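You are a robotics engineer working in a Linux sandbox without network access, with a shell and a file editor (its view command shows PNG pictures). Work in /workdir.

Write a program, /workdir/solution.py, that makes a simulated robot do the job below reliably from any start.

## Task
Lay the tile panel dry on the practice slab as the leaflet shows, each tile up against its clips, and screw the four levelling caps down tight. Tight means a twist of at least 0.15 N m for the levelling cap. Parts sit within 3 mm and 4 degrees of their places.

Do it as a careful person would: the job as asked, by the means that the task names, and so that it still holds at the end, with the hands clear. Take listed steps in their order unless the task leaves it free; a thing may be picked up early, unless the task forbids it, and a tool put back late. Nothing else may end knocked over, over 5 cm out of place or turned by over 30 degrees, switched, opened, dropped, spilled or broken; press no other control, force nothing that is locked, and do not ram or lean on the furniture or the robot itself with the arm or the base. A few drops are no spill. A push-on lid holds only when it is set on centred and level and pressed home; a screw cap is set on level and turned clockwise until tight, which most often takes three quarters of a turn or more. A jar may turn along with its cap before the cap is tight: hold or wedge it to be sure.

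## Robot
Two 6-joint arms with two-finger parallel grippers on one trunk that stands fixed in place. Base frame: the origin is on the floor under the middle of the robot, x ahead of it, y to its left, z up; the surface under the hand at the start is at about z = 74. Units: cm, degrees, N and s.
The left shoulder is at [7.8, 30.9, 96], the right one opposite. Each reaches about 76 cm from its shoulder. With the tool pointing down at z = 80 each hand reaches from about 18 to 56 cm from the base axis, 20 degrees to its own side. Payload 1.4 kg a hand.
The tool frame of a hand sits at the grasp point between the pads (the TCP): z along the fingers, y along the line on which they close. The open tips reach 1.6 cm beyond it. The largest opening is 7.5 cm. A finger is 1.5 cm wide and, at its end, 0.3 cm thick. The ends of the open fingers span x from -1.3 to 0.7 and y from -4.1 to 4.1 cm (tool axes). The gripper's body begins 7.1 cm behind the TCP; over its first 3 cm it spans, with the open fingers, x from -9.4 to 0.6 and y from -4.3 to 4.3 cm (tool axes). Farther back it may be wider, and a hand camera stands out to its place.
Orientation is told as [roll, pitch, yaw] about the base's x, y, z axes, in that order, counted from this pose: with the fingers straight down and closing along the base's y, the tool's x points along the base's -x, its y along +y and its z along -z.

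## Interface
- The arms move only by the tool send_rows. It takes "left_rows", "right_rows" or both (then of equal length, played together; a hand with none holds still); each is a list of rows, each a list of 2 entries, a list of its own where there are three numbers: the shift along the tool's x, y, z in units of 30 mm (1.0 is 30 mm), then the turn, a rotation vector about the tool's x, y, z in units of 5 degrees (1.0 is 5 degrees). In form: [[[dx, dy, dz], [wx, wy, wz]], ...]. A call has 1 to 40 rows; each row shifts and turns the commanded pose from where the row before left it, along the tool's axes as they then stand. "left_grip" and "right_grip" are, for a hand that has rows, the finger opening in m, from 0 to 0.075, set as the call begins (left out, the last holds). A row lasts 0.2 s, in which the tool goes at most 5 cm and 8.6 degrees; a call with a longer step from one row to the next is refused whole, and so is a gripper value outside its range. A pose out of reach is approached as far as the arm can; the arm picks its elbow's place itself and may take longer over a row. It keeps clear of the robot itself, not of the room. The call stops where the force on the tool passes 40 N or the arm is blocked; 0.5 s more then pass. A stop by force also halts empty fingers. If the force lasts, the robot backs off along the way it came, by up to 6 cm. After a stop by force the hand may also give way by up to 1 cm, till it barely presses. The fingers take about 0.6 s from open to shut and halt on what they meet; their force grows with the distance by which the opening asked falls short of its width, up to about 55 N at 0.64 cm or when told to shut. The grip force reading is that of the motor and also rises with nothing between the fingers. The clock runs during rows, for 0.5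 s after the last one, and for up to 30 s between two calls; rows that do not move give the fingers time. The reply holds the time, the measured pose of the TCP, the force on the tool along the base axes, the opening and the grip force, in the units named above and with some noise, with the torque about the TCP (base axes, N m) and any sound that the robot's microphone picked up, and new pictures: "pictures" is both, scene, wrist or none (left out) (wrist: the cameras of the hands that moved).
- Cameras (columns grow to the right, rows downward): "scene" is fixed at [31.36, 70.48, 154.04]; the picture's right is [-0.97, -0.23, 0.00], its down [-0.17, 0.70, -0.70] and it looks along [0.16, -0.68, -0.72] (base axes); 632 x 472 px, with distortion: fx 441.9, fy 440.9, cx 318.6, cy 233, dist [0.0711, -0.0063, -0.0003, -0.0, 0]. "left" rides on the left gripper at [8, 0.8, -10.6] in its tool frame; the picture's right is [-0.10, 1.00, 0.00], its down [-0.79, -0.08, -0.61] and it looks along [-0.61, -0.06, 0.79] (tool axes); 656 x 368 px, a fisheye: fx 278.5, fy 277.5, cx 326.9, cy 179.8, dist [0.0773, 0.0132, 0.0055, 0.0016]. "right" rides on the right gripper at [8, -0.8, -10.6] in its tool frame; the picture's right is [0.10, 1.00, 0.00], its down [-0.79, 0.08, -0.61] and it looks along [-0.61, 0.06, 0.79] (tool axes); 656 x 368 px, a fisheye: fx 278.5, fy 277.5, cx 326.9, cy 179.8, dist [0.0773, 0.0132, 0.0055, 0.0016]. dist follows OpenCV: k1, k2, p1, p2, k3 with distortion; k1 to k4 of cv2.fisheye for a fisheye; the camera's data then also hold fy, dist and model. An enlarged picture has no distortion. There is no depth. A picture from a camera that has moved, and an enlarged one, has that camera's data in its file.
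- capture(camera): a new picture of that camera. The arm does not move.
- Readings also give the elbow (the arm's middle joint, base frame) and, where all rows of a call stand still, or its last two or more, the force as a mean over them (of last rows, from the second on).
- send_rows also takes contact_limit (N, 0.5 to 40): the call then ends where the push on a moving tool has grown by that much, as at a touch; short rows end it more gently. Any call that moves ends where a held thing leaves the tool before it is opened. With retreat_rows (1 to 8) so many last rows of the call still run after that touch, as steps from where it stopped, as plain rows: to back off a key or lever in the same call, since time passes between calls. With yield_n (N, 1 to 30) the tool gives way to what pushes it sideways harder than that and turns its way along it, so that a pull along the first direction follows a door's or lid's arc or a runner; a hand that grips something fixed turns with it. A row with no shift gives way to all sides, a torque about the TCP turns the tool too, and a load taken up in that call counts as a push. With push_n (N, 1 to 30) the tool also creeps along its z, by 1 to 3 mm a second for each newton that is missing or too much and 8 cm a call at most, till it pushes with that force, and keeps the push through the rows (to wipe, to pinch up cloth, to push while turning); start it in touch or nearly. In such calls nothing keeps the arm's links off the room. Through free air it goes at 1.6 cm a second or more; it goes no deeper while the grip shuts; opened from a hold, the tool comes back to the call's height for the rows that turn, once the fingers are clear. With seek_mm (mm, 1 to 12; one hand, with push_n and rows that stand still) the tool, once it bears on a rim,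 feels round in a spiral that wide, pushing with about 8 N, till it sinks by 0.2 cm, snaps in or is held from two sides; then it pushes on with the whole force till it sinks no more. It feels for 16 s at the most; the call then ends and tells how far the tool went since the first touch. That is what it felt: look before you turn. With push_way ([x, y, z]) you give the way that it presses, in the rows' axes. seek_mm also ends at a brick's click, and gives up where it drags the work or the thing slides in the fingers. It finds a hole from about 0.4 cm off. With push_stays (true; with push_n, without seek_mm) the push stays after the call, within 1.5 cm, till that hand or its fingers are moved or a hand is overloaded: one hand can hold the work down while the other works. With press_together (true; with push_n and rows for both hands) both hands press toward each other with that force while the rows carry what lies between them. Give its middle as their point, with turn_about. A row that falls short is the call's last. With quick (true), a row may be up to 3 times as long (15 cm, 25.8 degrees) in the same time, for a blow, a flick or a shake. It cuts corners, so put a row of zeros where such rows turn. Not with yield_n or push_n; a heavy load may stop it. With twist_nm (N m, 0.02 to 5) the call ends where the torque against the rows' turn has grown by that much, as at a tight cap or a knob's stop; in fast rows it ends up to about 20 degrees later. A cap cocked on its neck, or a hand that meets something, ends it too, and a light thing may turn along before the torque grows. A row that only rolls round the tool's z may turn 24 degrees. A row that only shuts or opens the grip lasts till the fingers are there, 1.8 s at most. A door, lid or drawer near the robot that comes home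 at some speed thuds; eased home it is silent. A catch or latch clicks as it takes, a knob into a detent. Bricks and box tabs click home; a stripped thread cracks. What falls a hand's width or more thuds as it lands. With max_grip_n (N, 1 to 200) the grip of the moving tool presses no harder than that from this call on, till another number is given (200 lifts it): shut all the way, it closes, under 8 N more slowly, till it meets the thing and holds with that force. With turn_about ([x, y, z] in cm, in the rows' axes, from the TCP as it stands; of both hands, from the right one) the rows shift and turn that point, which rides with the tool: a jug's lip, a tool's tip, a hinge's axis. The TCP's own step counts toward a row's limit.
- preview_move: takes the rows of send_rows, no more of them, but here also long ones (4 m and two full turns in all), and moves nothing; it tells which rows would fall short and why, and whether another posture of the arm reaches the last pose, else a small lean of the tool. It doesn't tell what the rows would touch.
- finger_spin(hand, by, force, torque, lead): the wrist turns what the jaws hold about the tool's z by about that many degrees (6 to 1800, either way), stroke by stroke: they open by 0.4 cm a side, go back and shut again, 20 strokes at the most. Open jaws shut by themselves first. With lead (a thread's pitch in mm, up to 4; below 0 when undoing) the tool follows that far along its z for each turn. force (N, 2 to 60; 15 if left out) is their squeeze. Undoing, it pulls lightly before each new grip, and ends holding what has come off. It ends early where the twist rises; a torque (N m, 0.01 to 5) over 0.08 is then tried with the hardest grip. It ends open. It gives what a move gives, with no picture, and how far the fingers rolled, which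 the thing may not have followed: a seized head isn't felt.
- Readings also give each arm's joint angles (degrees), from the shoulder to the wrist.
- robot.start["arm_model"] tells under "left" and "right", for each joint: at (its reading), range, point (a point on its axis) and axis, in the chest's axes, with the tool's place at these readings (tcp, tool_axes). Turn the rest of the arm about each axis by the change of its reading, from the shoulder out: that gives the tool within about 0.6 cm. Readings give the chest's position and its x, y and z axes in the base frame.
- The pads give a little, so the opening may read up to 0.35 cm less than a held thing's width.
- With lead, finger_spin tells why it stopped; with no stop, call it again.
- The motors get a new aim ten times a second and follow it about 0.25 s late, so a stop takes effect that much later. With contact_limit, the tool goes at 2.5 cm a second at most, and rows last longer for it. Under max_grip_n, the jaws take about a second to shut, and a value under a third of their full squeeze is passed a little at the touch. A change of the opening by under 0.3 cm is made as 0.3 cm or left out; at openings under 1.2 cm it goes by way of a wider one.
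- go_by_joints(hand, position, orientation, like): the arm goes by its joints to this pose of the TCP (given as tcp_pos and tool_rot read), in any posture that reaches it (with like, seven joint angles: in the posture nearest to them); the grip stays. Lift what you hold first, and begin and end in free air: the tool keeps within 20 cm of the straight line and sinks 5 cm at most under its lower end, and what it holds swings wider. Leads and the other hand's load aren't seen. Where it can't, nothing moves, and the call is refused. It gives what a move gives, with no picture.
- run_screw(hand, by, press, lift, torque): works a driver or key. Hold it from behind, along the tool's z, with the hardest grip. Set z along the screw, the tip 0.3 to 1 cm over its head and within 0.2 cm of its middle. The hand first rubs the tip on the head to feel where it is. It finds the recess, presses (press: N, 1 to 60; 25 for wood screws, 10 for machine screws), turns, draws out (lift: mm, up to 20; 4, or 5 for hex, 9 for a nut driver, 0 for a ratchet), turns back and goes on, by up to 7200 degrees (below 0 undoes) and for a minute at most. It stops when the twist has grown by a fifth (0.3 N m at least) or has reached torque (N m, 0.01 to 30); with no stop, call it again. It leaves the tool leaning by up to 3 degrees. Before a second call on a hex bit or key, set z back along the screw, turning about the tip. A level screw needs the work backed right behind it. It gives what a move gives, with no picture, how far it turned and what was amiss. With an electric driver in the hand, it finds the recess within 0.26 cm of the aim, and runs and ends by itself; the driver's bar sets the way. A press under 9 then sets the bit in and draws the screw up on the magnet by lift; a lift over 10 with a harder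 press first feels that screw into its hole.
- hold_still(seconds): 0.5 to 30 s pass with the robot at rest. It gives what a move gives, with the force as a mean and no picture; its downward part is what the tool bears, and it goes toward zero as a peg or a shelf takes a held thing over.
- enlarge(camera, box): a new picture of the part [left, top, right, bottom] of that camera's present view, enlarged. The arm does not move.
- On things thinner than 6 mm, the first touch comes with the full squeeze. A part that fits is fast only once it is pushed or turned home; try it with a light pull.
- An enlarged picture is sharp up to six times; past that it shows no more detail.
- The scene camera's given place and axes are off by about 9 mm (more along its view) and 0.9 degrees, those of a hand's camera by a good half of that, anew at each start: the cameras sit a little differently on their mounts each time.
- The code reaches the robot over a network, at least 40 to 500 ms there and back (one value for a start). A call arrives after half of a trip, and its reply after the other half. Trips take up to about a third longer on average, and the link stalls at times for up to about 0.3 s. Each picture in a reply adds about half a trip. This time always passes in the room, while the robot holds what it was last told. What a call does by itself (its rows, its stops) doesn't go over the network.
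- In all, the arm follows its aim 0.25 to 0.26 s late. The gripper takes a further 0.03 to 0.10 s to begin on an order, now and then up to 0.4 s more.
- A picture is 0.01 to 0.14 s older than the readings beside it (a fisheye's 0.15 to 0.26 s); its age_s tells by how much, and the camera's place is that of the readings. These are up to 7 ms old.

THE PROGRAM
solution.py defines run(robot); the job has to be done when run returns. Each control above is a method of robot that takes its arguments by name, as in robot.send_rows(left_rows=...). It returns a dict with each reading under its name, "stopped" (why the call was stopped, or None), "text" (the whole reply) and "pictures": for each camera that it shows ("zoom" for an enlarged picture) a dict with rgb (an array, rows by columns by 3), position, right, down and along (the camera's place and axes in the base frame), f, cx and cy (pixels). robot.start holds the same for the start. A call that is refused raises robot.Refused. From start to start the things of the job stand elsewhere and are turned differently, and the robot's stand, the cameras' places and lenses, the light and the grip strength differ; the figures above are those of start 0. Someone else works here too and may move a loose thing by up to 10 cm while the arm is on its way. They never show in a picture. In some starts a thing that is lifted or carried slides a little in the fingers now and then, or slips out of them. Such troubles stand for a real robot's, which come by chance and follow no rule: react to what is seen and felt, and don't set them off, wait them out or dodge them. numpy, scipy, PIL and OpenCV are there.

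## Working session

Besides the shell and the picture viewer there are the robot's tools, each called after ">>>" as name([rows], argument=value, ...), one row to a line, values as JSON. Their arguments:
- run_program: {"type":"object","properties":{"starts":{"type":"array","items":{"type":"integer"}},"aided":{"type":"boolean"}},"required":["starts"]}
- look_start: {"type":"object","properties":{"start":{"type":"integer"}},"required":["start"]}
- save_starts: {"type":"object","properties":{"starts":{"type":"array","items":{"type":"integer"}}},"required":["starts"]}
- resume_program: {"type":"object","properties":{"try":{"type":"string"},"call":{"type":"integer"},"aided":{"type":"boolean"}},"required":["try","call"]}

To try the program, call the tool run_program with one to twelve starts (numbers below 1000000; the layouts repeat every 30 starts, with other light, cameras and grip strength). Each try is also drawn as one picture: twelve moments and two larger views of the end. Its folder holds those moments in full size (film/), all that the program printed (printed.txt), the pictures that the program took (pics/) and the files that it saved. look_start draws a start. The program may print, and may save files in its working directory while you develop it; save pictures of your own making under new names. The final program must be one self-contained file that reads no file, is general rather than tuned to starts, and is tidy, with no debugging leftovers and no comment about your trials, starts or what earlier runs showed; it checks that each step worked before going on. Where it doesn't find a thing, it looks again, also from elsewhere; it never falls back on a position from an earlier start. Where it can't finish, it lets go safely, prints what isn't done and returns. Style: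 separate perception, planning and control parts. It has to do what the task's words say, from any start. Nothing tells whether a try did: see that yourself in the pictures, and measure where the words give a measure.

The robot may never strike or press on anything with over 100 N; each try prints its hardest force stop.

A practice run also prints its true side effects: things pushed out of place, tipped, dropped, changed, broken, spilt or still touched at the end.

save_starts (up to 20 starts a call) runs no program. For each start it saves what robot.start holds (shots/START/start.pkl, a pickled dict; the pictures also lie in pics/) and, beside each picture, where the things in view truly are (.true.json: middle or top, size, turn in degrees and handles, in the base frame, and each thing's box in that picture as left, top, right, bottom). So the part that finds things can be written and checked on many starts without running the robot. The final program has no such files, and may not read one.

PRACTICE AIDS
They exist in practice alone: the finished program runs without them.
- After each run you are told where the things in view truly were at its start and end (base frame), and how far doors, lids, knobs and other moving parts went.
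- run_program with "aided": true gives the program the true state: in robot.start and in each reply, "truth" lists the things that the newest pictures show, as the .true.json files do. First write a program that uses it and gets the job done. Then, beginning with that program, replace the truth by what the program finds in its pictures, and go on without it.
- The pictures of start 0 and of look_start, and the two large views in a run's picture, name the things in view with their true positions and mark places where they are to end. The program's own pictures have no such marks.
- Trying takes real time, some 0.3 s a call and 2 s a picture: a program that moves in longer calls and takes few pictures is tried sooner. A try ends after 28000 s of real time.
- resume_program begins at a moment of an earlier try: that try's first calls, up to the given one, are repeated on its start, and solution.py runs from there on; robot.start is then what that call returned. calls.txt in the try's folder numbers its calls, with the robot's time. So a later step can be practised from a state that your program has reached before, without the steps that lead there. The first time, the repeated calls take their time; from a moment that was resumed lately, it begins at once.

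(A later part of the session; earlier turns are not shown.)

```bash
cd /workdir/dev; cat src/30_vision* src/40_arm_model*
```

```text
# =============================================================================
# Perception: pictures, and fitting the edges of a known shape to them
# =============================================================================

GLARE_WEIGHT = 0.5


def colour_space(colours):
    red, green, blue = np.moveaxis(np.maximum(colours, 0) + 0.04, -1, 0)
    return np.stack([np.log(red / green), np.log(blue / green), np.log((red + green + blue) / 3)], -1)


def likeness(blobs, colours):
    """From 0 to 1, how near the colours are to any of some blobs."""
    features = colour_space(colours)
    apart = np.min([(((features - np.float32(middle)) / np.float32(widths)) ** 2).sum(axis=-1)
                    for middle, widths in blobs], axis=0)
    return 1 / (1 + (apart / 6) ** 2)


class View:
    """One picture with its lens; its colours are given against the slab's grey."""

    def __init__(self, picture, grey):
        self.image = cv2.GaussianBlur(np.float32(picture["rgb"] / grey), (0, 0), 0.6)
        self.size = np.array(self.image.shape[1::-1])
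        self.focal = np.array([picture["f"], picture.get("fy", picture["f"])])
        self.centre = np.array([picture["cx"], picture["cy"]])
        self.bend = np.asarray(picture["dist"], float) if picture.get("model") == "fisheye" else None

    def project(self, points):
        """Pixels of points given in the camera's frame."""
        if self.bend is None:
            return points[..., :2] / np.maximum(points[..., 2:], 1e-3) * self.focal + self.centre
        aside = np.hypot(points[..., 0], points[..., 1])
        angle = np.arctan2(aside, points[..., 2])
        bent = angle * np.polyval([*self.bend[::-1], 1.0], angle * angle)
        return points[..., :2] * (bent / np.maximum(aside, 1e-9))[..., None] * self.focal + self.centre

    def rays(self, pixels):
        """Directions, in the camera's frame, in which the pixels look."""
        flat = (np.asarray(pixels, float) - self.centre) / self.focal
        if self.bend is None:
            return unit(np.concatenate([flat, np.ones_like(flat[..., :1])], -1))
        bent = angle = np.linalg.norm(flat, axis=-1, keepdims=True)
        for _ in range(8):
            angle = (angle + bent / np.polyval([*self.bend[::-1], 1.0], angle * angle)) / 2
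        return np.concatenate([unit(flat) * np.sin(angle), np.cos(angle)], -1)

    def shows(self, points, border=4):
        pixels = self.project(points)
        inside = ((pixels > border) & (pixels < self.size - 1 - border)).all(axis=-1)
        return inside & (unit(points)[..., 2] > 0.42)

    def colours(self, pixels):
        """Colours at a grid of pixels."""
        return cv2.remap(self.image, np.float32(pixels), None, cv2.INTER_LINEAR,
                         borderMode=cv2.BORDER_REPLICATE)


@dataclass
class Look:
    """The pictures taken from one place: a wide one first, then enlarged ones."""
    views: list
    eye: np.ndarray
    tool: np.ndarray
    opening: float
    anchored: bool = False

    def in_camera(self, points):
        return apply(inverse(self.eye), points)

    def behind_hand(self, points, margin):
        to_tool = inverse(self.tool)
        hand = hand_shape(round(self.opening, 1))
        return hand.hides(apply(to_tool, self.eye[:3, 3]), apply(to_tool, points), margin)

    def hidden(self, points, others):
        """Which points lie behind the hand or the other parts, or too close to them to tell."""
        result = self.behind_hand(points, 0.12)
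        eye = self.eye[:3, 3]
        sight = unit(points - eye)
        for part in others:
            shape, to_part = part.kind.shape, inverse(part.pose)
            centre = apply(part.pose, shape.centre) - eye
            near = centre @ centre - (sight @ centre) ** 2 < (shape.radius + 0.3) ** 2
            if near.any():
                result[near] |= shape.hides(apply(to_part, eye), apply(to_part, points[near]), 0.1)
        return result

    def sees(self, points):
        return self.views[0].shows(self.in_camera(points)) & ~self.behind_hand(points, 0.2)


def visible_edges(shape, placed, look, others):
    """The edge points of a shape that the camera should see, and which of them are its outline.

    Also gives the share of the outline that nothing else hides."""
    eye = apply(inverse(placed), look.eye[:3, 3])
    sight = unit(eye - shape.points)
    one, other = (sight * shape.one).sum(axis=1), (sight * shape.other).sum(axis=1)
    outline = ((one > 0) != (other > 0)) & ~shape.marked | (shape.owner < 0)
    crease = (np.minimum(one, other) > 0.15) & (((shape.one * shape.other).sum(axis=1) < 0.6) | shape.marked)
    index = np.flatnonzero(outline | crease)
    for i, solid in enumerate(shape.solids if len(shape.solids) > 1 else ()):
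        foreign = shape.owner[index] != i
        index = index[~(foreign & solid.crossed(eye, shape.points[index], 0.01))]
        beyond = shape.points[index] - 2 * shape.radius * sight[index]
        outline[index] &= ~((shape.owner[index] != i) & solid.crossed(eye, beyond))
    whole = max(1, outline[index].sum())
    if others is not None:
        index = index[~look.hidden(apply(placed, shape.points[index]), others)]
    return index, outline[index], whole


class Trace:
    """The edge points of a placed shape in one view, and what the picture holds across them.

    slope tells how many pixels each point moves outward for a twist of the shape; strength tells,
    for each point and each of the offsets, how much it looks like the shape's edge there.
    Points that a sharper view shows are left out. Where a part is sunk in the slab, its outline is the slab's rim.
    """

    def __init__(self, kind, placed, look, view, visible, reach, sharper=()):
        shape, (index, outline, _) = kind.shape, visible
        points = apply(placed, shape.points[index])
        shown = view.shows(look.in_camera(points))
        for other in sharper:
            shown &= ~other.shows(look.in_camera(points))
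        self.index, self.outline, points = index[shown], outline[shown], points[shown]
        self.count = len(self.index)
        if self.count == 0:
            return
        sunk = (points[:, 2] < 0) & over_slab(points) & (kind in (TRIM, CLIP))
        points[sunk, 2] = 0.0
        seen = look.in_camera(points)
        self.pixels = view.project(seen)
        flow = np.stack([view.project(seen + 1e-3 * axis) - self.pixels for axis in look.eye[:3, :3]], -1) / 1e-3
        along = unit(np.einsum("nij,nj->ni", flow, shape.along[self.index] @ placed[:3, :3].T))
        across = np.stack([-along[:, 1], along[:, 0]], 1)
        gain = np.einsum("ni,nij->nj", across, flow)
        outward = (shape.one + shape.other)[self.index] @ placed[:3, :3].T
        sign = np.where((gain * outward).sum(axis=1) < 0, -1.0, 1.0)[:, None]
        self.across, self.gain = across * sign, gain * sign
        free = self.gain - np.outer(self.gain[:, 2] * sunk, UP)
        self.slope = np.concatenate([free, np.radians(np.cross(points - placed[:3, 3], free))], 1)
        self.step = 0.5 if reach <= 4 else 1.0
        self._read(kind, view, along, reach)

    def _read(self, kind, view, along, reach):
        near, far = round(1 / self.step), round(2 / self.step)
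        count = math.ceil(reach / self.step) + far
        offsets = np.arange(-count, count + 1) * self.step
        line = self.pixels[:, None] + self.across[:, None] * offsets[:, None]
        profile = sum(view.colours(line + k * along[:, None]) for k in (-1, 0, 1)) / 3
        self.offsets = offsets[far:-far]
        inner, outer = profile[:, far - near:-far - near], profile[:, far + near:near - far]
        self.contrast = np.linalg.norm(inner - outer, axis=-1)
        relative = self.contrast / (np.linalg.norm(inner + outer, axis=-1) / 2 + 0.25)
        alike = likeness(kind.colours, profile)
        inside, outside = alike[:, :-2 * far], alike[:, 2 * far:]
        if kind.sort == "slab":
            plausible = inside * ((inner - outer).sum(axis=-1) > 0)
        else:
            inside = np.maximum(inside, GLARE_WEIGHT * likeness(kind.glare, profile[:, :-2 * far]))
            plausible = np.where(self.outline[:, None], (0.15 + 0.85 * inside) * (1 - 0.7 * outside),
                                 0.5 * np.minimum(inside, outside))
        self.strength = plausible * relative ** 2 / (relative ** 2 + 0.07 ** 2)

    def matches(self, expected, tolerance):
        """For each point the offset and the strength of the best edge near where it is expected."""
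        before, at, after = self.contrast[:, :-2], self.contrast[:, 1:-1], self.contrast[:, 2:]
        strength = self.strength[:, 1:-1] * (at >= before) * (at > after)
        nearness = np.exp(-0.5 * ((self.offsets[1:-1] - expected[:, None]) / tolerance) ** 2)
        best = np.arange(self.count), np.argmax(strength * nearness * np.sqrt(at), axis=1)
        bend = np.minimum(before[best] - 2 * at[best] + after[best], -1e-6)
        between = np.clip(0.5 * (before[best] - after[best]) / bend, -0.5, 0.5)
        return self.offsets[1:-1][best[1]] + between * self.step, strength[best]


@dataclass
class Fit:
    """agreement: the share of the visible outline that the picture bears out;
    seen: the share of the whole outline that is visible."""
    pose: np.ndarray
    spread: np.ndarray
    agreement: float
    seen: float

    def holds(self, agreement=0.6, seen=0.25):
        return self.agreement >= agreement and self.seen >= seen


def search_twist(trace, spread, offset, information, doubt):
    """The twist that brings most edge points onto edges.

    Twists are drawn from the spread; the best of them are pulled in on ever sharper edges."""
    rows = np.arange(0, trace.count, 1 + trace.count // 160)
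    slope = trace.slope[rows]
    twists = np.random.default_rng(0).standard_normal((1200, 6)) @ np.linalg.cholesky(spread).T
    twists[0] = 0

    def read(table):
        cells = np.rint((twists @ slope.T - trace.offsets[0]) / trace.step).astype(int) + 1
        return np.pad(table, ((0, 0), (1, 1)))[np.arange(len(rows)), cells.clip(0, table.shape[1] + 1)]

    def ranked(support):
        penalty = 0.003 * (((twists + offset) @ information) * (twists + offset)).sum(axis=1)
        return twists[np.argsort(penalty - read(support).mean(axis=1))]

    for blur, kept in zip(np.geomspace(max(doubt / 3, 1.2), 0.8, 4), (40, 24, 12, 6)):
        apart = trace.offsets[:, None] - trace.offsets
        bell = np.exp(-0.5 * (apart / blur) ** 2) * trace.step
        mass = trace.strength[rows] @ bell
        pull = trace.strength[rows] @ (bell * apart) / (mass + 1e-3)
        support = np.tanh(mass / 2)
        twists = ranked(support)[:kept]
        for _ in range(3):
            weighted = slope.T * read(support)[:, None] / (4 * blur ** 2)
            push = np.einsum("kin,kn->ki", weighted, read(pull)) * 1.4 - (twists + offset) @ information
            twists = twists + np.linalg.solve(weighted @ slope + information, push[..., None])[..., 0]
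    return ranked(support)[0]


def refine_twist(kind, traces, offset, information, tolerance):
    """The twist that fits the nearest edges best, with its spread and the share of edges that bear it out.

    Blur and rounded edges make an outline look a little wider or narrower; that is fitted too."""
    outline = np.concatenate([trace.outline for trace in traces])
    pixels_per_cm = np.concatenate([np.linalg.norm(trace.gain, axis=1) for trace in traces])
    slope = np.c_[np.concatenate([trace.slope for trace in traces]), outline * np.hypot(0.3, 0.012 * pixels_per_cm)]
    noise = np.hypot(0.35, 0.015 * pixels_per_cm)
    found = [trace.matches(np.zeros(trace.count), tolerance * 1.5) for trace in traces]
    offsets, strength = (np.concatenate(column) for column in zip(*found))
    prior, usual = linalg.block_diag(information, 1.0), np.r_[-offset, kind.growth / 0.33]
    twist = np.r_[np.zeros(6), usual[6]]
    for _ in range(5):
        misfit = (offsets - slope @ twist) / (noise * tolerance)
        weights = strength / (1 + misfit ** 2) ** 2 / noise ** 2 / 3
        total = prior + slope.T @ (slope * weights[:, None])
        twist = np.linalg.solve(total, slope.T @ (weights * offsets) + prior @ usual)
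    support = (np.abs(offsets - slope @ twist) < 2.2 * noise) & (strength > 0.12)
    weights = np.where(outline, 1.0, min(0.3, 0.2 * outline.sum() / max(1, (~outline).sum())))
    return twist[:6], np.linalg.inv(total)[:6, :6], float(support @ weights / max(weights.sum(), 1))


def fit_shape(kind, guess, spread, look, others=(), scope=1.0):
    """Fits a kind's shape to the pictures, from a guess at its pose with that spread.

    others are the parts that may hide it; with None, not even the hand can.
    scope is the share of the spread that is searched for the best edges."""
    information, placed = np.linalg.inv(spread), guess

    def traces(views, reach):
        visible = visible_edges(kind.shape, placed, look, others)
        found = [Trace(kind, placed, look, view, visible, reach, views[i + 1:]) for i, view in enumerate(views)]
        return [trace for trace in found if trace.count], visible[2]

    def searched(view, doubted):
        for trace in traces([view], 1)[0]:
            doubt = np.sqrt(np.einsum("ni,ij,nj->n", trace.slope, doubted, trace.slope).mean())
            if doubt > 0.8 and trace.count >= 8:
                trace = traces([view], min(3 * doubt + 2, 40))[0][0]
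                return moved(placed, search_twist(trace, doubted, twist_between(guess, placed), information, doubt))
        return placed

    for scale in (scope, 0.35 * scope):
        placed = searched(look.views[0], spread * scale ** 2)
    for views in [look.views[:1]] + [look.views] * (len(look.views) > 1):
        for tolerance in (3.0, 1.8, 1.5):
            found, whole = traces(views, min(4, 2 * tolerance))
            if sum(trace.count for trace in found) < 8:
                return Fit(guess, spread, 0.0, 0.0)
            twist, narrowed, agreement = refine_twist(kind, found, twist_between(guess, placed), information, tolerance)
            placed = moved(placed, twist)
        if len(views) < len(look.views):
            placed = searched(look.views[-1], np.linalg.inv(information + np.linalg.inv(narrowed) / 6))
    return Fit(placed, narrowed, agreement, sum(trace.outline.sum() for trace in found) / whole)


# =============================================================================
# Perception: where an arm really is, learnt from its pictures of the slab and of its own fingers
# =============================================================================

UPPER_ARM, FOREARM, ELBOW_BEND = 26.4, math.hypot(6.0, 24.5), math.degrees(math.atan2(6.0, 24.5))
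SHOULDER_OFFSET, WRIST_LINK, TOOL_OFFSET = 2.0, 7.4, np.array([4.4, 0.0, 16.63])
LOWEST_JOINTS = np.array([-148.0, -88.0, 31.0, -88.0, 2.0, -118.0])
HIGHEST_JOINTS = np.array([72.0, 118.0, 175.0, 88.0, 178.0, 118.0])


class Linkage:
    """An arm's joints as its motors tell them, in the robot's base frame.
    barred lists the postures that the robot has not let it take."""

    def __init__(self, side, chest):
        self.side, self.barred = side, []
        self.shoulder = np.asarray(chest) + (6.0, 30.0 * side, 0.0)
        self.flange = np.array([[1, 0, 0], [0, 0, -side], [0, side, 0]], float)

    def chain(self, joints):
        """The points of shoulder, elbow, forearm's end and wrist, and the tool's pose."""
        swing = turn(UP * -self.side * joints[0])
        pitches = np.radians(np.cumsum(joints[1:4]) - (0, ELBOW_BEND, 0))
        links = np.stack([np.sin(pitches), np.zeros(3), np.cos(pitches)], 1) * [[UPPER_ARM], [FOREARM], [WRIST_LINK]]
        points = self.shoulder + np.cumsum(np.vstack([X_AXIS * SHOULDER_OFFSET, links]), axis=0) @ swing.T
        rotation = (swing @ turn(Y_AXIS * sum(joints[1:4])) @ turn(X_AXIS * -self.side * joints[4])
                    @ turn(Y_AXIS * joints[5]) @ self.flange)
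        return points, pose(points[3] + rotation @ TOOL_OFFSET, rotation)

    def tool(self, joints):
        return self.chain(joints)[1]

    def joints(self, tools):
        """The joint angles for poses of the tool. Beyond reach the elbow's angle runs out of range."""
        x, y, z = np.moveaxis(tools[..., :3, 3] - tools[..., :3, :3] @ TOOL_OFFSET - self.shoulder, -1, 0)
        swing = np.arctan2(y, x)
        east, north, up = np.moveaxis(tools[..., :3, :3], (-2, -1), (0, 1))
        outward, sideways = east * np.cos(swing) + north * np.sin(swing), north * np.cos(swing) - east * np.sin(swing)
        roll = np.arccos(np.clip(-self.side * sideways[2], -1, 1))
        pitch = np.arctan2(outward[2], up[2]) % (2 * np.pi)
        across = outward * np.cos(pitch) - up * np.sin(pitch)
        out = np.hypot(x, y) - SHOULDER_OFFSET - WRIST_LINK * np.sin(pitch)
        rise = z - WRIST_LINK * np.cos(pitch)
        cosine = (out * out + rise * rise - UPPER_ARM ** 2 - FOREARM ** 2) / (2 * UPPER_ARM * FOREARM)
        bend = np.arccos(np.clip(cosine, -1, 1))
        lift = np.arctan2(out, rise) - np.arctan2(FOREARM * np.sin(bend), UPPER_ARM + FOREARM * np.cos(bend))
        elbow = bend + math.radians(ELBOW_BEND)
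        return np.degrees(np.stack([-self.side * swing, lift, elbow - 2 * np.maximum(0, cosine - 1), pitch - lift - elbow,
                                    roll, self.side * np.arctan2(across[1], across[0])], -1))

    def levers(self, joints):
        """The lever with which the hand's weight turns each joint."""
        points, tool = self.chain(joints)
        weight = points[3] + 7.0 * tool[:3, 2]
        swing = turn(UP * -self.side * joints[0])
        out = (weight - points[:3]) @ swing[:, 0]
        aside = self.side * (weight - points[3]) @ swing[:, 1]
        return np.array([0.0, out[0] - 40.0, out[1] - 25.0, out[2], aside, 0.0])


class Calibration:
    """A Kalman filter over the errors of one arm: where its readings put the tool in the work frame.

    The state holds the joints' offsets, their play, their sag under the hand's weight, the shift
    and lean of the whole arm, the camera's seat on the hand, and a passing rest in the joints and
    in the tool's position that fades as the arm moves on.
    """

    OFFSET, PLAY, SAG, MOUNT, SEAT = (slice(i, i + 6) for i in range(0, 30, 6))
    REST, JOINT_REST, TOOL_REST = slice(30, 39), slice(30, 36), slice(36, 39)
    REST_SIGMAS = np.array([0.09, 0.02, 0.02, 0.08, 0.04, 0.05, 0.025, 0.025, 0.025])

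    def __init__(self, linkage, camera_in_tool):
        self.linkage, self.camera_in_tool = linkage, camera_in_tool
        self.base = pose((0, 0, -SLAB_Z_IN_BASE))
        self.state = np.zeros(39)
        self.state[self.OFFSET] = (0, 0.8, -0.3, 0, 0, 0)
        self.state[self.PLAY] = (0.22, 0.06, 0.02, 0.05, 0.15, 0.13)
        self.state[self.SAG] = (0, 0.004, 0, 0.045, 0.02, 0)
        self.state[self.MOUNT] = (0, 0, -0.4, 0, -0.9, 0)
        self.spread = np.diag(np.concatenate([
            (2.6, 1.0, 1.0, 2.2, 2.0, 2.5), [0.04] * 6, (1e-4, 0.008, 0.008, 0.02, 0.03, 1e-4),
            (2.5, 2.5, 0.5, 0.3, 0.5, 1e-4), [0.6] * 3, [0.45] * 3, self.REST_SIGMAS]) ** 2)

    def _true_joints(self, joints, slack, state):
        return (joints + state[self.OFFSET] + state[self.JOINT_REST] - state[self.PLAY] * slack
                + state[self.SAG] * self.linkage.levers(joints))

    def _mount(self, state):
        shoulder = pose(self.linkage.shoulder)
        return shifted(self.base @ moved(shoulder, state[self.MOUNT]) @ inverse(shoulder), state[self.TOOL_REST])

    def tool(self, joints, slack, state=None):
        """The tool's pose for these readings; slack tells, from -1 to 1, which way each joint trails."""
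        state = self.state if state is None else state
        return self._mount(state) @ self.linkage.tool(self._true_joints(joints, slack, state))

    def camera(self, state=None):
        """The camera's pose in the tool frame."""
        return moved(self.camera_in_tool, (self.state if state is None else state)[self.SEAT])

    def rough_joints(self, tools):
        return self.linkage.joints(inverse(self._mount(self.state)) @ tools) - self.state[self.OFFSET]

    def joints(self, tool):
        """The readings at which the tool stands at this pose, with each joint amid its play."""
        rough = self.rough_joints(tool)
        return 2 * rough + self.state[self.OFFSET] - self._true_joints(rough, 0.0, self.state)

    @property
    def play(self):
        return np.maximum(self.state[self.PLAY], 0.01)

    def travel(self, change):
        """Lets the passing rest fade after the joints have turned by that much."""
        fade = np.ones(39)
        fade[self.JOINT_REST] = np.exp(-0.05 - np.abs(change) / 1.5)
        fade[self.TOOL_REST] = math.exp(-0.02 - np.abs(change).max() / 20)
        self.state *= fade
        self.spread *= np.outer(fade, fade)
        self.spread[self.REST, self.REST] += np.diag((1 - fade[self.REST] ** 2) * self.REST_SIGMAS ** 2)

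    def unsettle(self, factor):
        self.spread[self.REST, self.REST] += np.diag(self.REST_SIGMAS ** 2) * factor

    def learn(self, shows, measure, doubt):
        """Learns from a fit. shows(state) is the pose at which a thing should be seen;
        measure(pose, spread) fits it, or gives None; doubt is the spread of one picture alone."""
        slope, expected = derivative(shows, self.state), shows(self.state)
        spread = slope @ self.spread @ slope.T + doubt
        fit = measure(expected, spread)
        if fit is None:
            return None
        misfit = twist_between(expected, fit.pose)
        surprise = misfit @ np.linalg.solve(spread, misfit) / 20
        if surprise > 1:
            self.unsettle(surprise)
            spread = slope @ self.spread @ slope.T + doubt * surprise
        gain = self.spread @ slope.T @ np.linalg.inv(spread)
        self.state = self.state + gain @ misfit
        self.state += gain @ (slope @ gain @ misfit - twist_between(expected, shows(self.state)))
        self.spread = self.spread - gain @ (spread - fit.spread) @ gain.T
        return fit
```

```bash
cd /workdir/dev; cat src/50_search* src/55_scene*
```

```text
# =============================================================================
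# Perception: finding the slab and the parts in a picture
# =============================================================================

class TopView:
    """A picture redrawn as seen from above on a level plane; rows run along x, columns along y."""

    def __init__(self, look, low, high, z, cell):
        self.low, self.cell, self.z = np.asarray(low, float), cell, z
        xs, ys = (np.arange(a, b, cell) for a, b in zip(low, high))
        points = np.stack(np.meshgrid(xs, ys, [z], indexing="ij"), -1)[:, :, 0]
        self.colours = look.views[0].colours(look.views[0].project(look.in_camera(points)))
        coarse = points[1::3, 1::3]
        seen = np.float32(look.sees(coarse.reshape(-1, 3)).reshape(coarse.shape[:2]))
        self.seen = cv2.resize(seen, points.shape[1::-1], interpolation=cv2.INTER_NEAREST)

    def mean(self, values, half, yaw, centre=(0.0, 0.0), hole=None):
        """At each cell the mean of the values over a turned oblong, and the share of it that is seen."""
        reach = math.ceil((math.hypot(*half) + math.hypot(*centre)) / self.cell)
        cells = np.stack(np.mgrid[-reach:reach + 1, -reach:reach + 1], -1) * self.cell
        local = np.abs(cells @ turn(UP * yaw)[:2, :2] - centre)
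        kernel = np.float32((local <= half).all(axis=-1) & ((local > hole).any(axis=-1) if hole else True))
        kernel /= kernel.sum()
        share = cv2.filter2D(self.seen, -1, kernel, borderType=cv2.BORDER_CONSTANT)
        total = cv2.filter2D(np.float32(values) * self.seen, -1, kernel, borderType=cv2.BORDER_CONSTANT)
        return total / np.maximum(share, 0.02), share

    def peaks(self, scores, yaws, apart, least, count):
        """The best places, as flat poses, from one map of scores for each yaw."""
        best, turned = np.max(scores, axis=0), np.argmax(scores, axis=0)
        tops = np.argwhere((best == ndimage.maximum_filter(best, round(apart / self.cell) * 2 + 1)) & (best > least))
        tops = sorted(map(tuple, tops), key=lambda cell: -best[cell])[:count]
        return [flat_pose((*(self.low + np.array(cell) * self.cell), self.z), yaws[turned[cell]]) for cell in tops]


def slab_guesses(look):
    """Where a bright, even oblong of the slab's size shows; the look is in the base's axes."""
    top = TopView(look, (15, -50), (85, 50), 0.0, 0.6)
    bright = np.log(top.colours[..., 2] + 0.1)
    yaws, scores = np.arange(-24, 25, 4), []
    inner, outer = np.array(SLAB_HALF) - 0.5, np.array(SLAB_HALF) + 2.0
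    for yaw in yaws:
        inside, share = top.mean(bright, inner, yaw)
        scatter = np.sqrt(np.maximum(top.mean(bright ** 2, inner, yaw)[0] - inside ** 2, 0))
        around, _ = top.mean(bright, outer, yaw, hole=SLAB_HALF)
        scores.append((inside - around - scatter) * np.minimum(share / 0.6, 1))
    return top.peaks(scores, yaws, 3.0, 0.05, 3)


def slab_grey(picture, look, slab):
    """The colour of the slab's top in a picture."""
    across, along = np.meshgrid(np.linspace(-7, 7, 15), np.linspace(-13, 13, 27))
    points = apply(slab, np.stack([across.ravel(), along.ravel(), np.zeros(across.size)], 1))
    pixels = look.views[0].project(look.in_camera(points[look.sees(points)])).round().astype(int)
    return np.median(picture["rgb"][pixels[:, 1], pixels[:, 0]], axis=0) if len(pixels) > 30 else None


class Eye:
    """A hand's camera with what has been learnt about it and its arm."""

    def __init__(self, linkage, picture, tool_as_read):
        axes = np.stack([picture["right"], picture["down"], picture["along"]], 1)
        camera = pose(picture["position"], Rotation.from_matrix(axes).as_matrix())
        self.calibration = Calibration(linkage, inverse(tool_as_read) @ camera)
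        self.grey, self.knows_slab = np.full(3, 170.0), False
        self.joints = self.slack = None

    def look(self, pictures, joints, slack, opening):
        self.joints, self.slack = joints, slack
        return self._update(Look([View(picture, self.grey) for picture in pictures], None, None, opening))

    def _update(self, look):
        look.tool = self.calibration.tool(self.joints, self.slack)
        look.eye = look.tool @ self.calibration.camera()
        return look

    def find_slab(self, picture, joints, slack, opening):
        """Searches the picture for the slab and, if it is there, makes it the work frame."""
        calibration, fits = self.calibration, []
        look = self.look([picture], joints, slack, opening)
        for guess in slab_guesses(look):
            grey = slab_grey(picture, look, guess)
            if grey is not None:
                trial = Look([View(picture, grey)], look.eye, look.tool, opening)
                fit = fit_shape(SLAB, guess, spread_of(1.2, 3.0), trial)
                fits.append((fit_shape(SLAB, fit.pose, spread_of(0.4, 1.0), trial), grey))
        fits = [(fit, grey) for fit, grey in fits if fit.holds(0.7, 0.45)]
        if not fits:
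            return
        fit, self.grey = max(fits, key=lambda pair: pair[0].agreement * pair[0].seen)
        base, seen_at = calibration.base, inverse(look.eye) @ fit.pose
        calibration.base = inverse(flat_pose((*fit.pose[:2, 3], 0.0), yaw_of(fit.pose))) @ base
        look = self.look([picture], joints, slack, opening)
        self.knows_slab = self.learn_from_slab(look, (), look.eye @ seen_at)
        if not self.knows_slab:
            calibration.base = base

    def learn_from_slab(self, look, parts, found=None):
        """Corrects the calibration, and the look with it, by where the slab shows."""
        calibration = self.calibration

        def shows(state):
            return look.eye @ inverse(calibration.tool(self.joints, self.slack, state) @ calibration.camera(state))

        def measure(guess, spread):
            if found is not None:
                guess, spread = found, spread_of(0.3, 1.0)
            fit = fit_shape(SLAB, guess, spread, look, parts)
            if fit.seen > 0.08 and fit.agreement < 0.85:
                wider = fit_shape(SLAB, guess, spread + spread_of(0.3, 0.5), look, parts)
                if wider.agreement > fit.agreement + 0.1:
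                    fit = wider
            return fit if fit.holds(0.6, 0.08) else None

        doubt = spread_of(0.02, 0.04)
        fit = calibration.learn(shows, measure, doubt)
        self.last = fit  # DEV
        if fit is not None:
            look.eye = inverse(fit.pose) @ look.eye
            look.tool = look.eye @ inverse(calibration.camera())
        return fit is not None

    def learn_from_fingers(self, look):
        """Corrects the camera's seat by where the open fingers show."""
        def measure(guess, spread):
            fingers = open_fingers(look.opening)
            fits = [fit_shape(fingers, shifted(guess, look.eye[:3, 2] * depth), spread, look, None)
                    for depth in (0.0, -1.0, 1.0)]
            fit = max(fits, key=lambda fit: fit.agreement)
            return fit if fit.holds(0.85) else None

        fit = self.calibration.learn(lambda state: look.eye @ inverse(self.calibration.camera(state)), measure,
                                     spread_of(0.01, 0.05))
        self.last = fit  # DEV
        self._update(look)
        return fit is not None


WORK_AREA = np.array([(-22.5, -58.0), (23.0, 56.0)])
FARTHEST_SIGHT, FARTHEST_CHECK = 48.0, 33.0
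FOUND = []  # DEV
RESTING_TURNS = {"tile": [(0, 0, 0)], "trim": [(0, 0, 0), (90, 0, 0)]}
LEANING_TURNS = {"tile": [(0, roll, 0) for roll in (25, -25, 48, -48, 72, -72)] + [(22, 0, 0), (-22, 0, 0)],
                 "trim": [(45, 0, 0), (-45, 0, 0)]}
COMPASS = np.array(ring(1.0, 0.0))[:, :2]
SURE_CREDIT = 0.75


def colour_match(part, look, others, glare=False):
    """How well the colours suit the part where it should show, and the share of it that shows."""
    points, normals = part.kind.shape.skin
    points = apply(part.pose, points)
    facing = (unit(look.eye[:3, 3] - points) * (normals @ part.pose[:3, :3].T)).sum(axis=1)
    points, facing = points[facing > 0], facing[facing > 0]
    view, seen = look.views[0], look.in_camera(points)
    weights = facing * (view.shows(seen) & ~look.hidden(points, others))
    alike = likeness(part.kind.colours + part.kind.glare * glare, view.colours(view.project(seen)[None])[0])
    return float(alike @ weights / max(weights.sum(), 1e-6)), float(weights.sum() / facing.sum())


def sight_spread(look, point, across, along, turns):
    """A spread that is widest along the line of sight to a point."""
    sight = unit(point - look.eye[:3, 3])
    spread = spread_of(across, turns)
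    spread[:3, :3] += np.outer(sight, sight) * along ** 2
    return spread


def leant(kind, guess, leans):
    """A pose turned about the part's middle by each of some rotation vectors, in the part's axes."""
    return [guess @ turned_about(np.eye(4), lean, kind.shape.centre) for lean in leans]


def flat_guesses(kind, look):
    """Poses at which a tile or a trim may lie, from where its colour fills an oblong of its size.
    For each such patch the level poses come first, then the leaning ones."""
    half = kind.shape.corners.max(axis=0)
    low = np.maximum(WORK_AREA[0] - 5, look.eye[:2, 3] - 36)
    high = np.minimum(WORK_AREA[1], look.eye[:2, 3] + 36)
    top = TopView(look, low, high, BOARD_Z + min(half[2], 0.5 + half[:2].min() / 5), 0.3)
    alike, scores = likeness(kind.colours, top.colours), []
    yaws = np.arange(0, 180, 9 if kind.sort == "tile" else 4)
    for yaw in yaws:
        inside, share = top.mean(alike, half[:2], yaw)
        around, _ = top.mean(alike, half[:2] + 1.2, yaw, hole=tuple(half[:2] + 0.5))
        scores.append((inside - 0.8 * around) * np.minimum(share / 0.6, 1))
    for guess in top.peaks(scores, yaws, 1.2, 0.25, 8):
        guess[2, 3], sight = BOARD_Z, guess[:3, 3] - look.eye[:3, 3]
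        poses = [shifted(guess, sight * rise / sight[2]) for rise in ((1.0, 2.0) if over_slab(guess[:3, 3], 1.0) else (0.0, -1.2))]
        level = [p for upright in poses for p in leant(kind, upright, RESTING_TURNS[kind.sort])]
        leaning = leant(kind, shifted(poses[0], sight * 0.7 / sight[2]), LEANING_TURNS[kind.sort])
        yield ([(p, sight_spread(look, p[:3, 3], 0.4, 0.8, turns)) for p in level for turns in ((2, 2, 3), (9, 9, 4))],
               [(p, sight_spread(look, p[:3, 3], 0.6, 1.2, (9, 9, 5))) for p in leaning])


@functools.cache
def attitudes(kind):
    """Rotations in which a clip or a cap may rest, with a penalty for the less common ones."""
    spins = np.arange(0, 180, 15) if kind is CLIP else [0]
    leans = (0, 18, 34, 65, 90, 110) if kind is CLIP else (0, 18, 36, 65, 99, 180)
    rows = [(turn(UP * way) @ turn(X_AXIS * lean) @ turn(UP * spin), 0.04 * (lean > 0) + 0.03 * (lean > 40))
            for lean in leans for way in (range(0, 360, 20) if lean % 180 else [0]) for spin in spins]
    return columns(rows)


def blobs(kind, look, known):
    """The sight lines of each patch of a kind's colour that no known part explains."""
    view = look.views[0]
    pixels = np.argwhere(ndimage.binary_opening(likeness(kind.colours, view.image) > 0.4))[:, ::-1]
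    rays = view.rays(pixels) @ look.eye[:3, :3].T
    ranges = (BOARD_Z - look.eye[2, 3]) / np.minimum(rays[:, 2], -1e-3)
    points = look.eye[:3, 3] + rays * ranges[:, None]
    fresh = ((points[:, :2] > WORK_AREA[0]) & (points[:, :2] < WORK_AREA[1] + 3)).all(axis=1) & (ranges < FARTHEST_SIGHT)
    fresh[fresh] = ~look.hidden(points[fresh] + 3 * rays[fresh], known)
    mask = np.zeros(view.image.shape[:2], bool)
    mask[pixels[fresh, 1], pixels[fresh, 0]] = True
    labels = ndimage.label(mask)[0][pixels[:, 1], pixels[:, 0]]
    areas = np.bincount(labels, (ranges / view.focal[0]) ** 2)
    for label in np.flatnonzero((areas > 4) & (areas < 45)):
        patch = rays[labels == label]
        if label and areas[label] < 19:
            yield patch
        if label and areas[label] > 15:
            along = (patch - patch.mean(axis=0)) @ np.linalg.svd(patch - patch.mean(axis=0), full_matrices=False)[2][0]
            yield from np.array_split(patch[np.argsort(along)], max(2, round(areas[label] / 12)))


def lump_guesses(kind, look, known):
    """Poses at which a clip or a cap may rest, from how well their outlines suit a patch of colour."""
    rotations, penalties = attitudes(kind)
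    corners = (kind.shape.corners - kind.shape.centre) @ rotations.transpose(0, 2, 1)
    for rays in blobs(kind, look, known):
        sight = unit(rays.mean(axis=0))
        plane = np.linalg.svd(sight[None])[2][1:]
        rough = (BOARD_Z + 1.0 - look.eye[2, 3]) / sight[2]
        patch = (rays @ plane.T / (rays @ sight)[:, None] @ COMPASS.T).max(axis=0) + 0.3 / look.views[0].focal[0]
        outlines = (corners @ plane.T / (1 + corners @ sight / rough)[..., None] @ COMPASS.T).max(axis=1)
        sizes = np.clip(outlines.mean(axis=1) / patch.mean(), rough - 2.5, rough + 2.5)
        misfits = patch * sizes[:, None] - outlines
        shifts = misfits @ COMPASS / (len(COMPASS) / 2)
        costs = np.sqrt(((misfits - shifts @ COMPASS.T) ** 2).mean(axis=1)) + penalties + 0.02 * np.abs(sizes - rough)
        upright, lying = np.flatnonzero(penalties == 0), np.flatnonzero(rotations[:, 2, 2] < 0.1)
        guesses = []
        for i in dict.fromkeys([*upright[np.argsort(costs[upright])[:2]], *np.argsort(costs)[:4], *lying[np.argsort(costs[lying])[:2]]]):
            centre = look.eye[:3, 3] + sight * sizes[i] + shifts[i] @ plane
            turns = (7, 7, 7) if penalties[i] else (2, 2, 7)
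            guesses.append((pose(centre - rotations[i] @ kind.shape.centre, rotations[i]),
                            sight_spread(look, centre, 0.2, 0.8, turns)))
        yield guesses, []


def unrest(part, others):
    """A penalty for a pose in which a part can hardly be at rest: afloat, sunk in or out of balance."""
    points = apply(part.pose, np.r_[part.kind.shape.skin[0], part.kind.shape.corners])
    lean, near = lean_of(part.pose), [other for other in others if norm(other.centre - part.centre) < 12]
    props = np.min([thing.distance(points) for thing in [Part(SLAB, np.eye(4)), *near]], axis=0)
    if over_slab(points).any() or props.min() < 0.3:
        gaps = np.minimum(props, np.maximum(points[:, 2] - BOARD_Z, np.minimum(points[:, 2] - TABLE_Z, 0)))
        borne = points[gaps < max(gaps.min(), 0) + 0.4] - part.centre
        fault = abs(gaps.min()) + max(-(borne[:, :2] @ COMPASS.T).max(axis=0).min(), 0) / 2
    else:
        fault = min(abs(points[:, 2].min() - level) for level in ((TABLE_Z,) if 8 < lean < 50 else (TABLE_Z, BOARD_Z)))
    unusual = lean > 8 or points[:, 2].min() < (TABLE_Z + BOARD_Z) / 2
    on_edge = part.kind is TRIM and 0.35 < abs(part.pose[2, 1]) < 0.94
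    return 0.04 * unusual + 0.1 * on_edge + min(0.25 * max(0.0, fault - 0.3) ** 2, 0.3)


def settle(part):
    """Refines the pose of a part that seems to lie flat on something by taking it that it does."""
    axes = part.pose[:3, :3].T * np.sign(part.pose[2, :3])[:, None]
    lean = turn_between(axes[axes[:, 2].argmax()], UP)
    if norm(lean) > 5:
        return
    corners = apply(turned_about(part.pose, lean, part.centre), part.kind.shape.corners)
    levels = (0.0, TILE_THICKNESS) if over_slab(part.centre) else (TABLE_Z, BOARD_Z)
    drop = min(np.array(levels) - corners[:, 2].min(), key=abs)
    spread = spread_at(part.spread, part.centre - part.pose[:3, 3])
    gain = spread[:, 2:5] @ np.linalg.inv(spread[2:5, 2:5] + np.diag([0.15 + max(0.0, abs(drop) - 0.5), 0.4, 0.4]) ** 2)
    twist = gain @ (drop, *lean[:2])
    part.pose = shifted(turned_about(part.pose, twist[3:], part.centre), twist[:3])


def find_in_hand(kind, guess, look, others):
    """The pose of a held part, if it shows, and whether the part has slid from where it was thought to be.
    The pads leave it little room but to shift and turn between them; the plainest account that fits is taken."""
    usual = (1.0, 0.8, 1.0) if kind is TRIM else (1.5, 3.0, 1.5)
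    turned = (1.5, 12, 1.5) if kind.sort in ("trim", "tile") else (8, 15, 5)
    fits = []
    for shifts, turns in ((0.2, 0.09, 0.15), usual), ((0.6, 0.12, 0.5), usual), ((0.7, 0.12, 0.7), turned):
        spread = spread_at(spread_of(shifts, turns, look.tool[:3, :3]), guess[:3, 3] - look.tool[:3, 3])
        fit = fit_shape(kind, guess, spread, look, others)
        if not fits or fit.holds(max(fits[-1].agreement + 0.1, 0.62), 0.2):
            fits.append(fit)
        if fits[-1].agreement > 0.82:
            break
    return fits[-1].pose if fits[-1].holds(0.6, 0.2) else None, len(fits) > 1


def overlap(one, other):
    return other.distance(apply(one.pose, one.kind.shape.skin[0])).min() < -0.45 or norm(one.centre - other.centre) < (
        0.8 if TRIM in (one.kind, other.kind) else 2.0)


@dataclass
class Letdown:
    """A try at a part that has come to nothing: where the part seemed to be, and how which hand went for it."""
    kind: Kind
    centre: np.ndarray
    hand: str
    tool: np.ndarray


class Scene:
    """The parts, as far as they have been seen, and those that are not where they were thought to be."""

    def __init__(self):
        self.parts, self.missing, self.letdowns = [], [], []

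    def others(self, part):
        return [other for other in self.parts if other is not part]

    def lose(self, part):
        self.parts = self.others(part)
        self.missing = [other for other in self.missing if other is not part] + [part]

    def note_letdown(self, part, hand, tool):
        self.letdowns.append(Letdown(part.kind, part.centre, hand, tool))

    def letdowns_at(self, part):
        return [letdown for letdown in self.letdowns if letdown.kind is part.kind and norm(letdown.centre - part.centre) < 1.5]

    def standing(self, part):
        """How far a part is believed in: by its looks, less the tries at it that came to nothing."""
        return 2.0 if part.placed else part.credit - 0.05 * len(self.letdowns_at(part))

    def lacking(self, standing=-math.inf):
        return [kind for kind, count in STOCK.items()
                if sum(part.kind is kind and self.standing(part) >= standing for part in self.parts) < count]

    @staticmethod
    def judge(kind, guess, spread, look, others, least_shown=0.35, scope=1.0, glare=True):
        """Fits a part. Its credit tells how well edges and colours bear it out; it has none if too little shows."""
        fit = fit_shape(kind, guess, spread, look, others, scope)
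        part = Part(kind, fit.pose, fit.spread)
        colour, shown = colour_match(part, look, others, glare)
        part.credit = fit.agreement * min(1.0, 0.3 + colour) * (min(fit.seen, shown) > least_shown)
        return part

    def _best_of(self, kind, guesses, look, others):
        """The best of the parts fitted from some guesses. What is seen from afar counts for less."""
        trials = [self.judge(kind, guess, spread, look, others, 0.55, glare=False) for guess, spread in guesses]
        for trial in trials:
            trial.credit -= unrest(trial, others) + 0.012 * max(norm(trial.centre - look.eye[:3, 3]) - 30, 0)
        return max(trials, key=lambda trial: trial.credit)

    def _take_up(self, found):
        """Takes up a part that has been found, unless one that is believed in more lies there.
        With its kind complete, it has to be clearly better than the most doubtful one, which it replaces."""
        rivals = [part for part in self.parts if overlap(found, part)]
        if any(found.credit <= self.standing(part) + 0.2 * (part.kind is not found.kind) for part in rivals):
            return
        part = next((part for part in rivals if part.kind is found.kind), found)
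        fellows = [other for other in self.parts if other.kind is found.kind and other not in rivals]
        if len(fellows) >= STOCK[found.kind]:
            rivals.append(min(fellows, key=self.standing))
            if self.standing(found) < self.standing(rivals[-1]) + 0.12:
                return
        part.pose, part.spread, part.credit = found.pose, found.spread, found.credit
        self.parts = [other for other in self.parts if other not in rivals] + [part]
        settle(part)

    def search(self, kind, look, thorough=False):
        """Takes up the parts of a kind that show and are not known yet, or not for sure.
        A thorough search also reckons with unlikely poses."""
        def known():
            return [part for part in self.parts if part.kind is not kind or self.standing(part) >= SURE_CREDIT]

        lumpy = kind in (CLIP, CAP)
        for likely, unlikely in lump_guesses(kind, look, known()) if lumpy else flat_guesses(kind, look):
            others = known()
            if any(overlap(Part(kind, likely[0][0]), part) for part in others if part.kind is kind):
                continue
            best = self._best_of(kind, likely, look, others)
            if thorough and unlikely and best.credit < 0.85 and colour_match(best, look, others)[0] > 0.5:
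                best = max(best, self._best_of(kind, unlikely, look, others), key=lambda trial: trial.credit)
            far_edge = WORK_AREA[1] if lumpy else (BACK_OF_BENCH - 1.0, WORK_AREA[1, 1])
            FOUND.append(best)  # DEV
            if (best.centre[:2] > WORK_AREA[0]).all() and (best.centre[:2] < far_edge).all() and best.credit > (0.4 if lumpy else 0.6):
                self._take_up(best)

    def measure(self, part, starts, looks, least_shown):
        """Fits a part to some looks together. Each start is a guess, its spread and the share of that to be
        searched; a later one has to fit clearly better. Gives the best fit and its credit in each look."""
        others, best, best_credits, best_score = self.others(part), None, None, -math.inf
        for guess, spread, scope in starts:
            trial, credits = Part(part.kind, guess, spread), []
            for look in looks:
                step = self.judge(part.kind, trial.pose, trial.spread + spread_of(0.03, 0.2), look, others, least_shown, scope)
                credits.append(step.credit)
                trial = step if step.credit > 0.6 else trial
            score = np.mean(credits) - unrest(trial, others)
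            if score > best_score + 0.07:
                best, best_credits, best_score = trial, credits, score
            if best_score > 0.8:
                break
        return best, best_credits

    def recheck(self, part, look):
        """Measures a known part again, if the look shows it well enough. Gives False if it is plainly gone."""
        others = self.others(part)
        colour, shown = colour_match(part, look, others)
        if norm(part.centre - look.eye[:3, 3]) > FARTHEST_CHECK or shown < 0.45:
            return True
        starts = [(part.pose, part.spread + spread, 1.0) for spread in (spread_of(0.14, 0.8), spread_of(0.5, 5.0))]
        trial, (credit,) = self.measure(part, starts, [look], 0.2)
        credit -= unrest(trial, others)
        if credit > min(SURE_CREDIT, part.credit) - 0.08:
            part.pose, part.spread = trial.pose, trial.spread
            settle(part)
        part.credit += (credit - part.credit) * 0.6
        return part.credit > 0.3 and (credit > 0.4 or colour > 0.45)

    def refine(self, part, guess, level, looks):
        """Measures a part by some close looks, searching ever farther from a guess. With several looks,
        or if it has sat in its place, a pose in which it lies level is tried first. Gives the credits of the looks that show it."""
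        starts = [(*level, 1.0)] * (len(looks) > 1 or part.placed)
        starts += [(guess, spread_of(0.25, 2.5), scope) for scope in (0.3, 1.0)]
        starts += [(leaning, spread_of(0.5, 5.0), 1.0)
                   for leaning in leant(part.kind, guess, [(roll, 0, 0) for roll in ((0, 45, -45, 90) if part.kind is TRIM else (0,))])]
        trial, credits = self.measure(part, starts, looks, 0.25)
        if max(credits) > 0.6:
            part.pose, part.spread = trial.pose, trial.spread
        return [credit for credit in credits if credit > 0.6]

    def is_gone(self, part, look):
        """Whether a look plainly shows other colours where a part should be."""
        colour, shown = colour_match(part, look, self.others(part), glare=True)
        return shown > 0.3 and colour < 0.4

    def update(self, look, sought=None):
        """Measures the loose parts in view, and searches for what is gone, lacking or in doubt,
        and thoroughly for a kind that is sought."""
        for part in [part for part in self.parts if not part.placed and not self.recheck(part, look)]:
            self.lose(part)
        for kind in STOCK:
            if kind is sought or kind in self.lacking(SURE_CREDIT):
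                self.search(kind, look, kind is sought)
```

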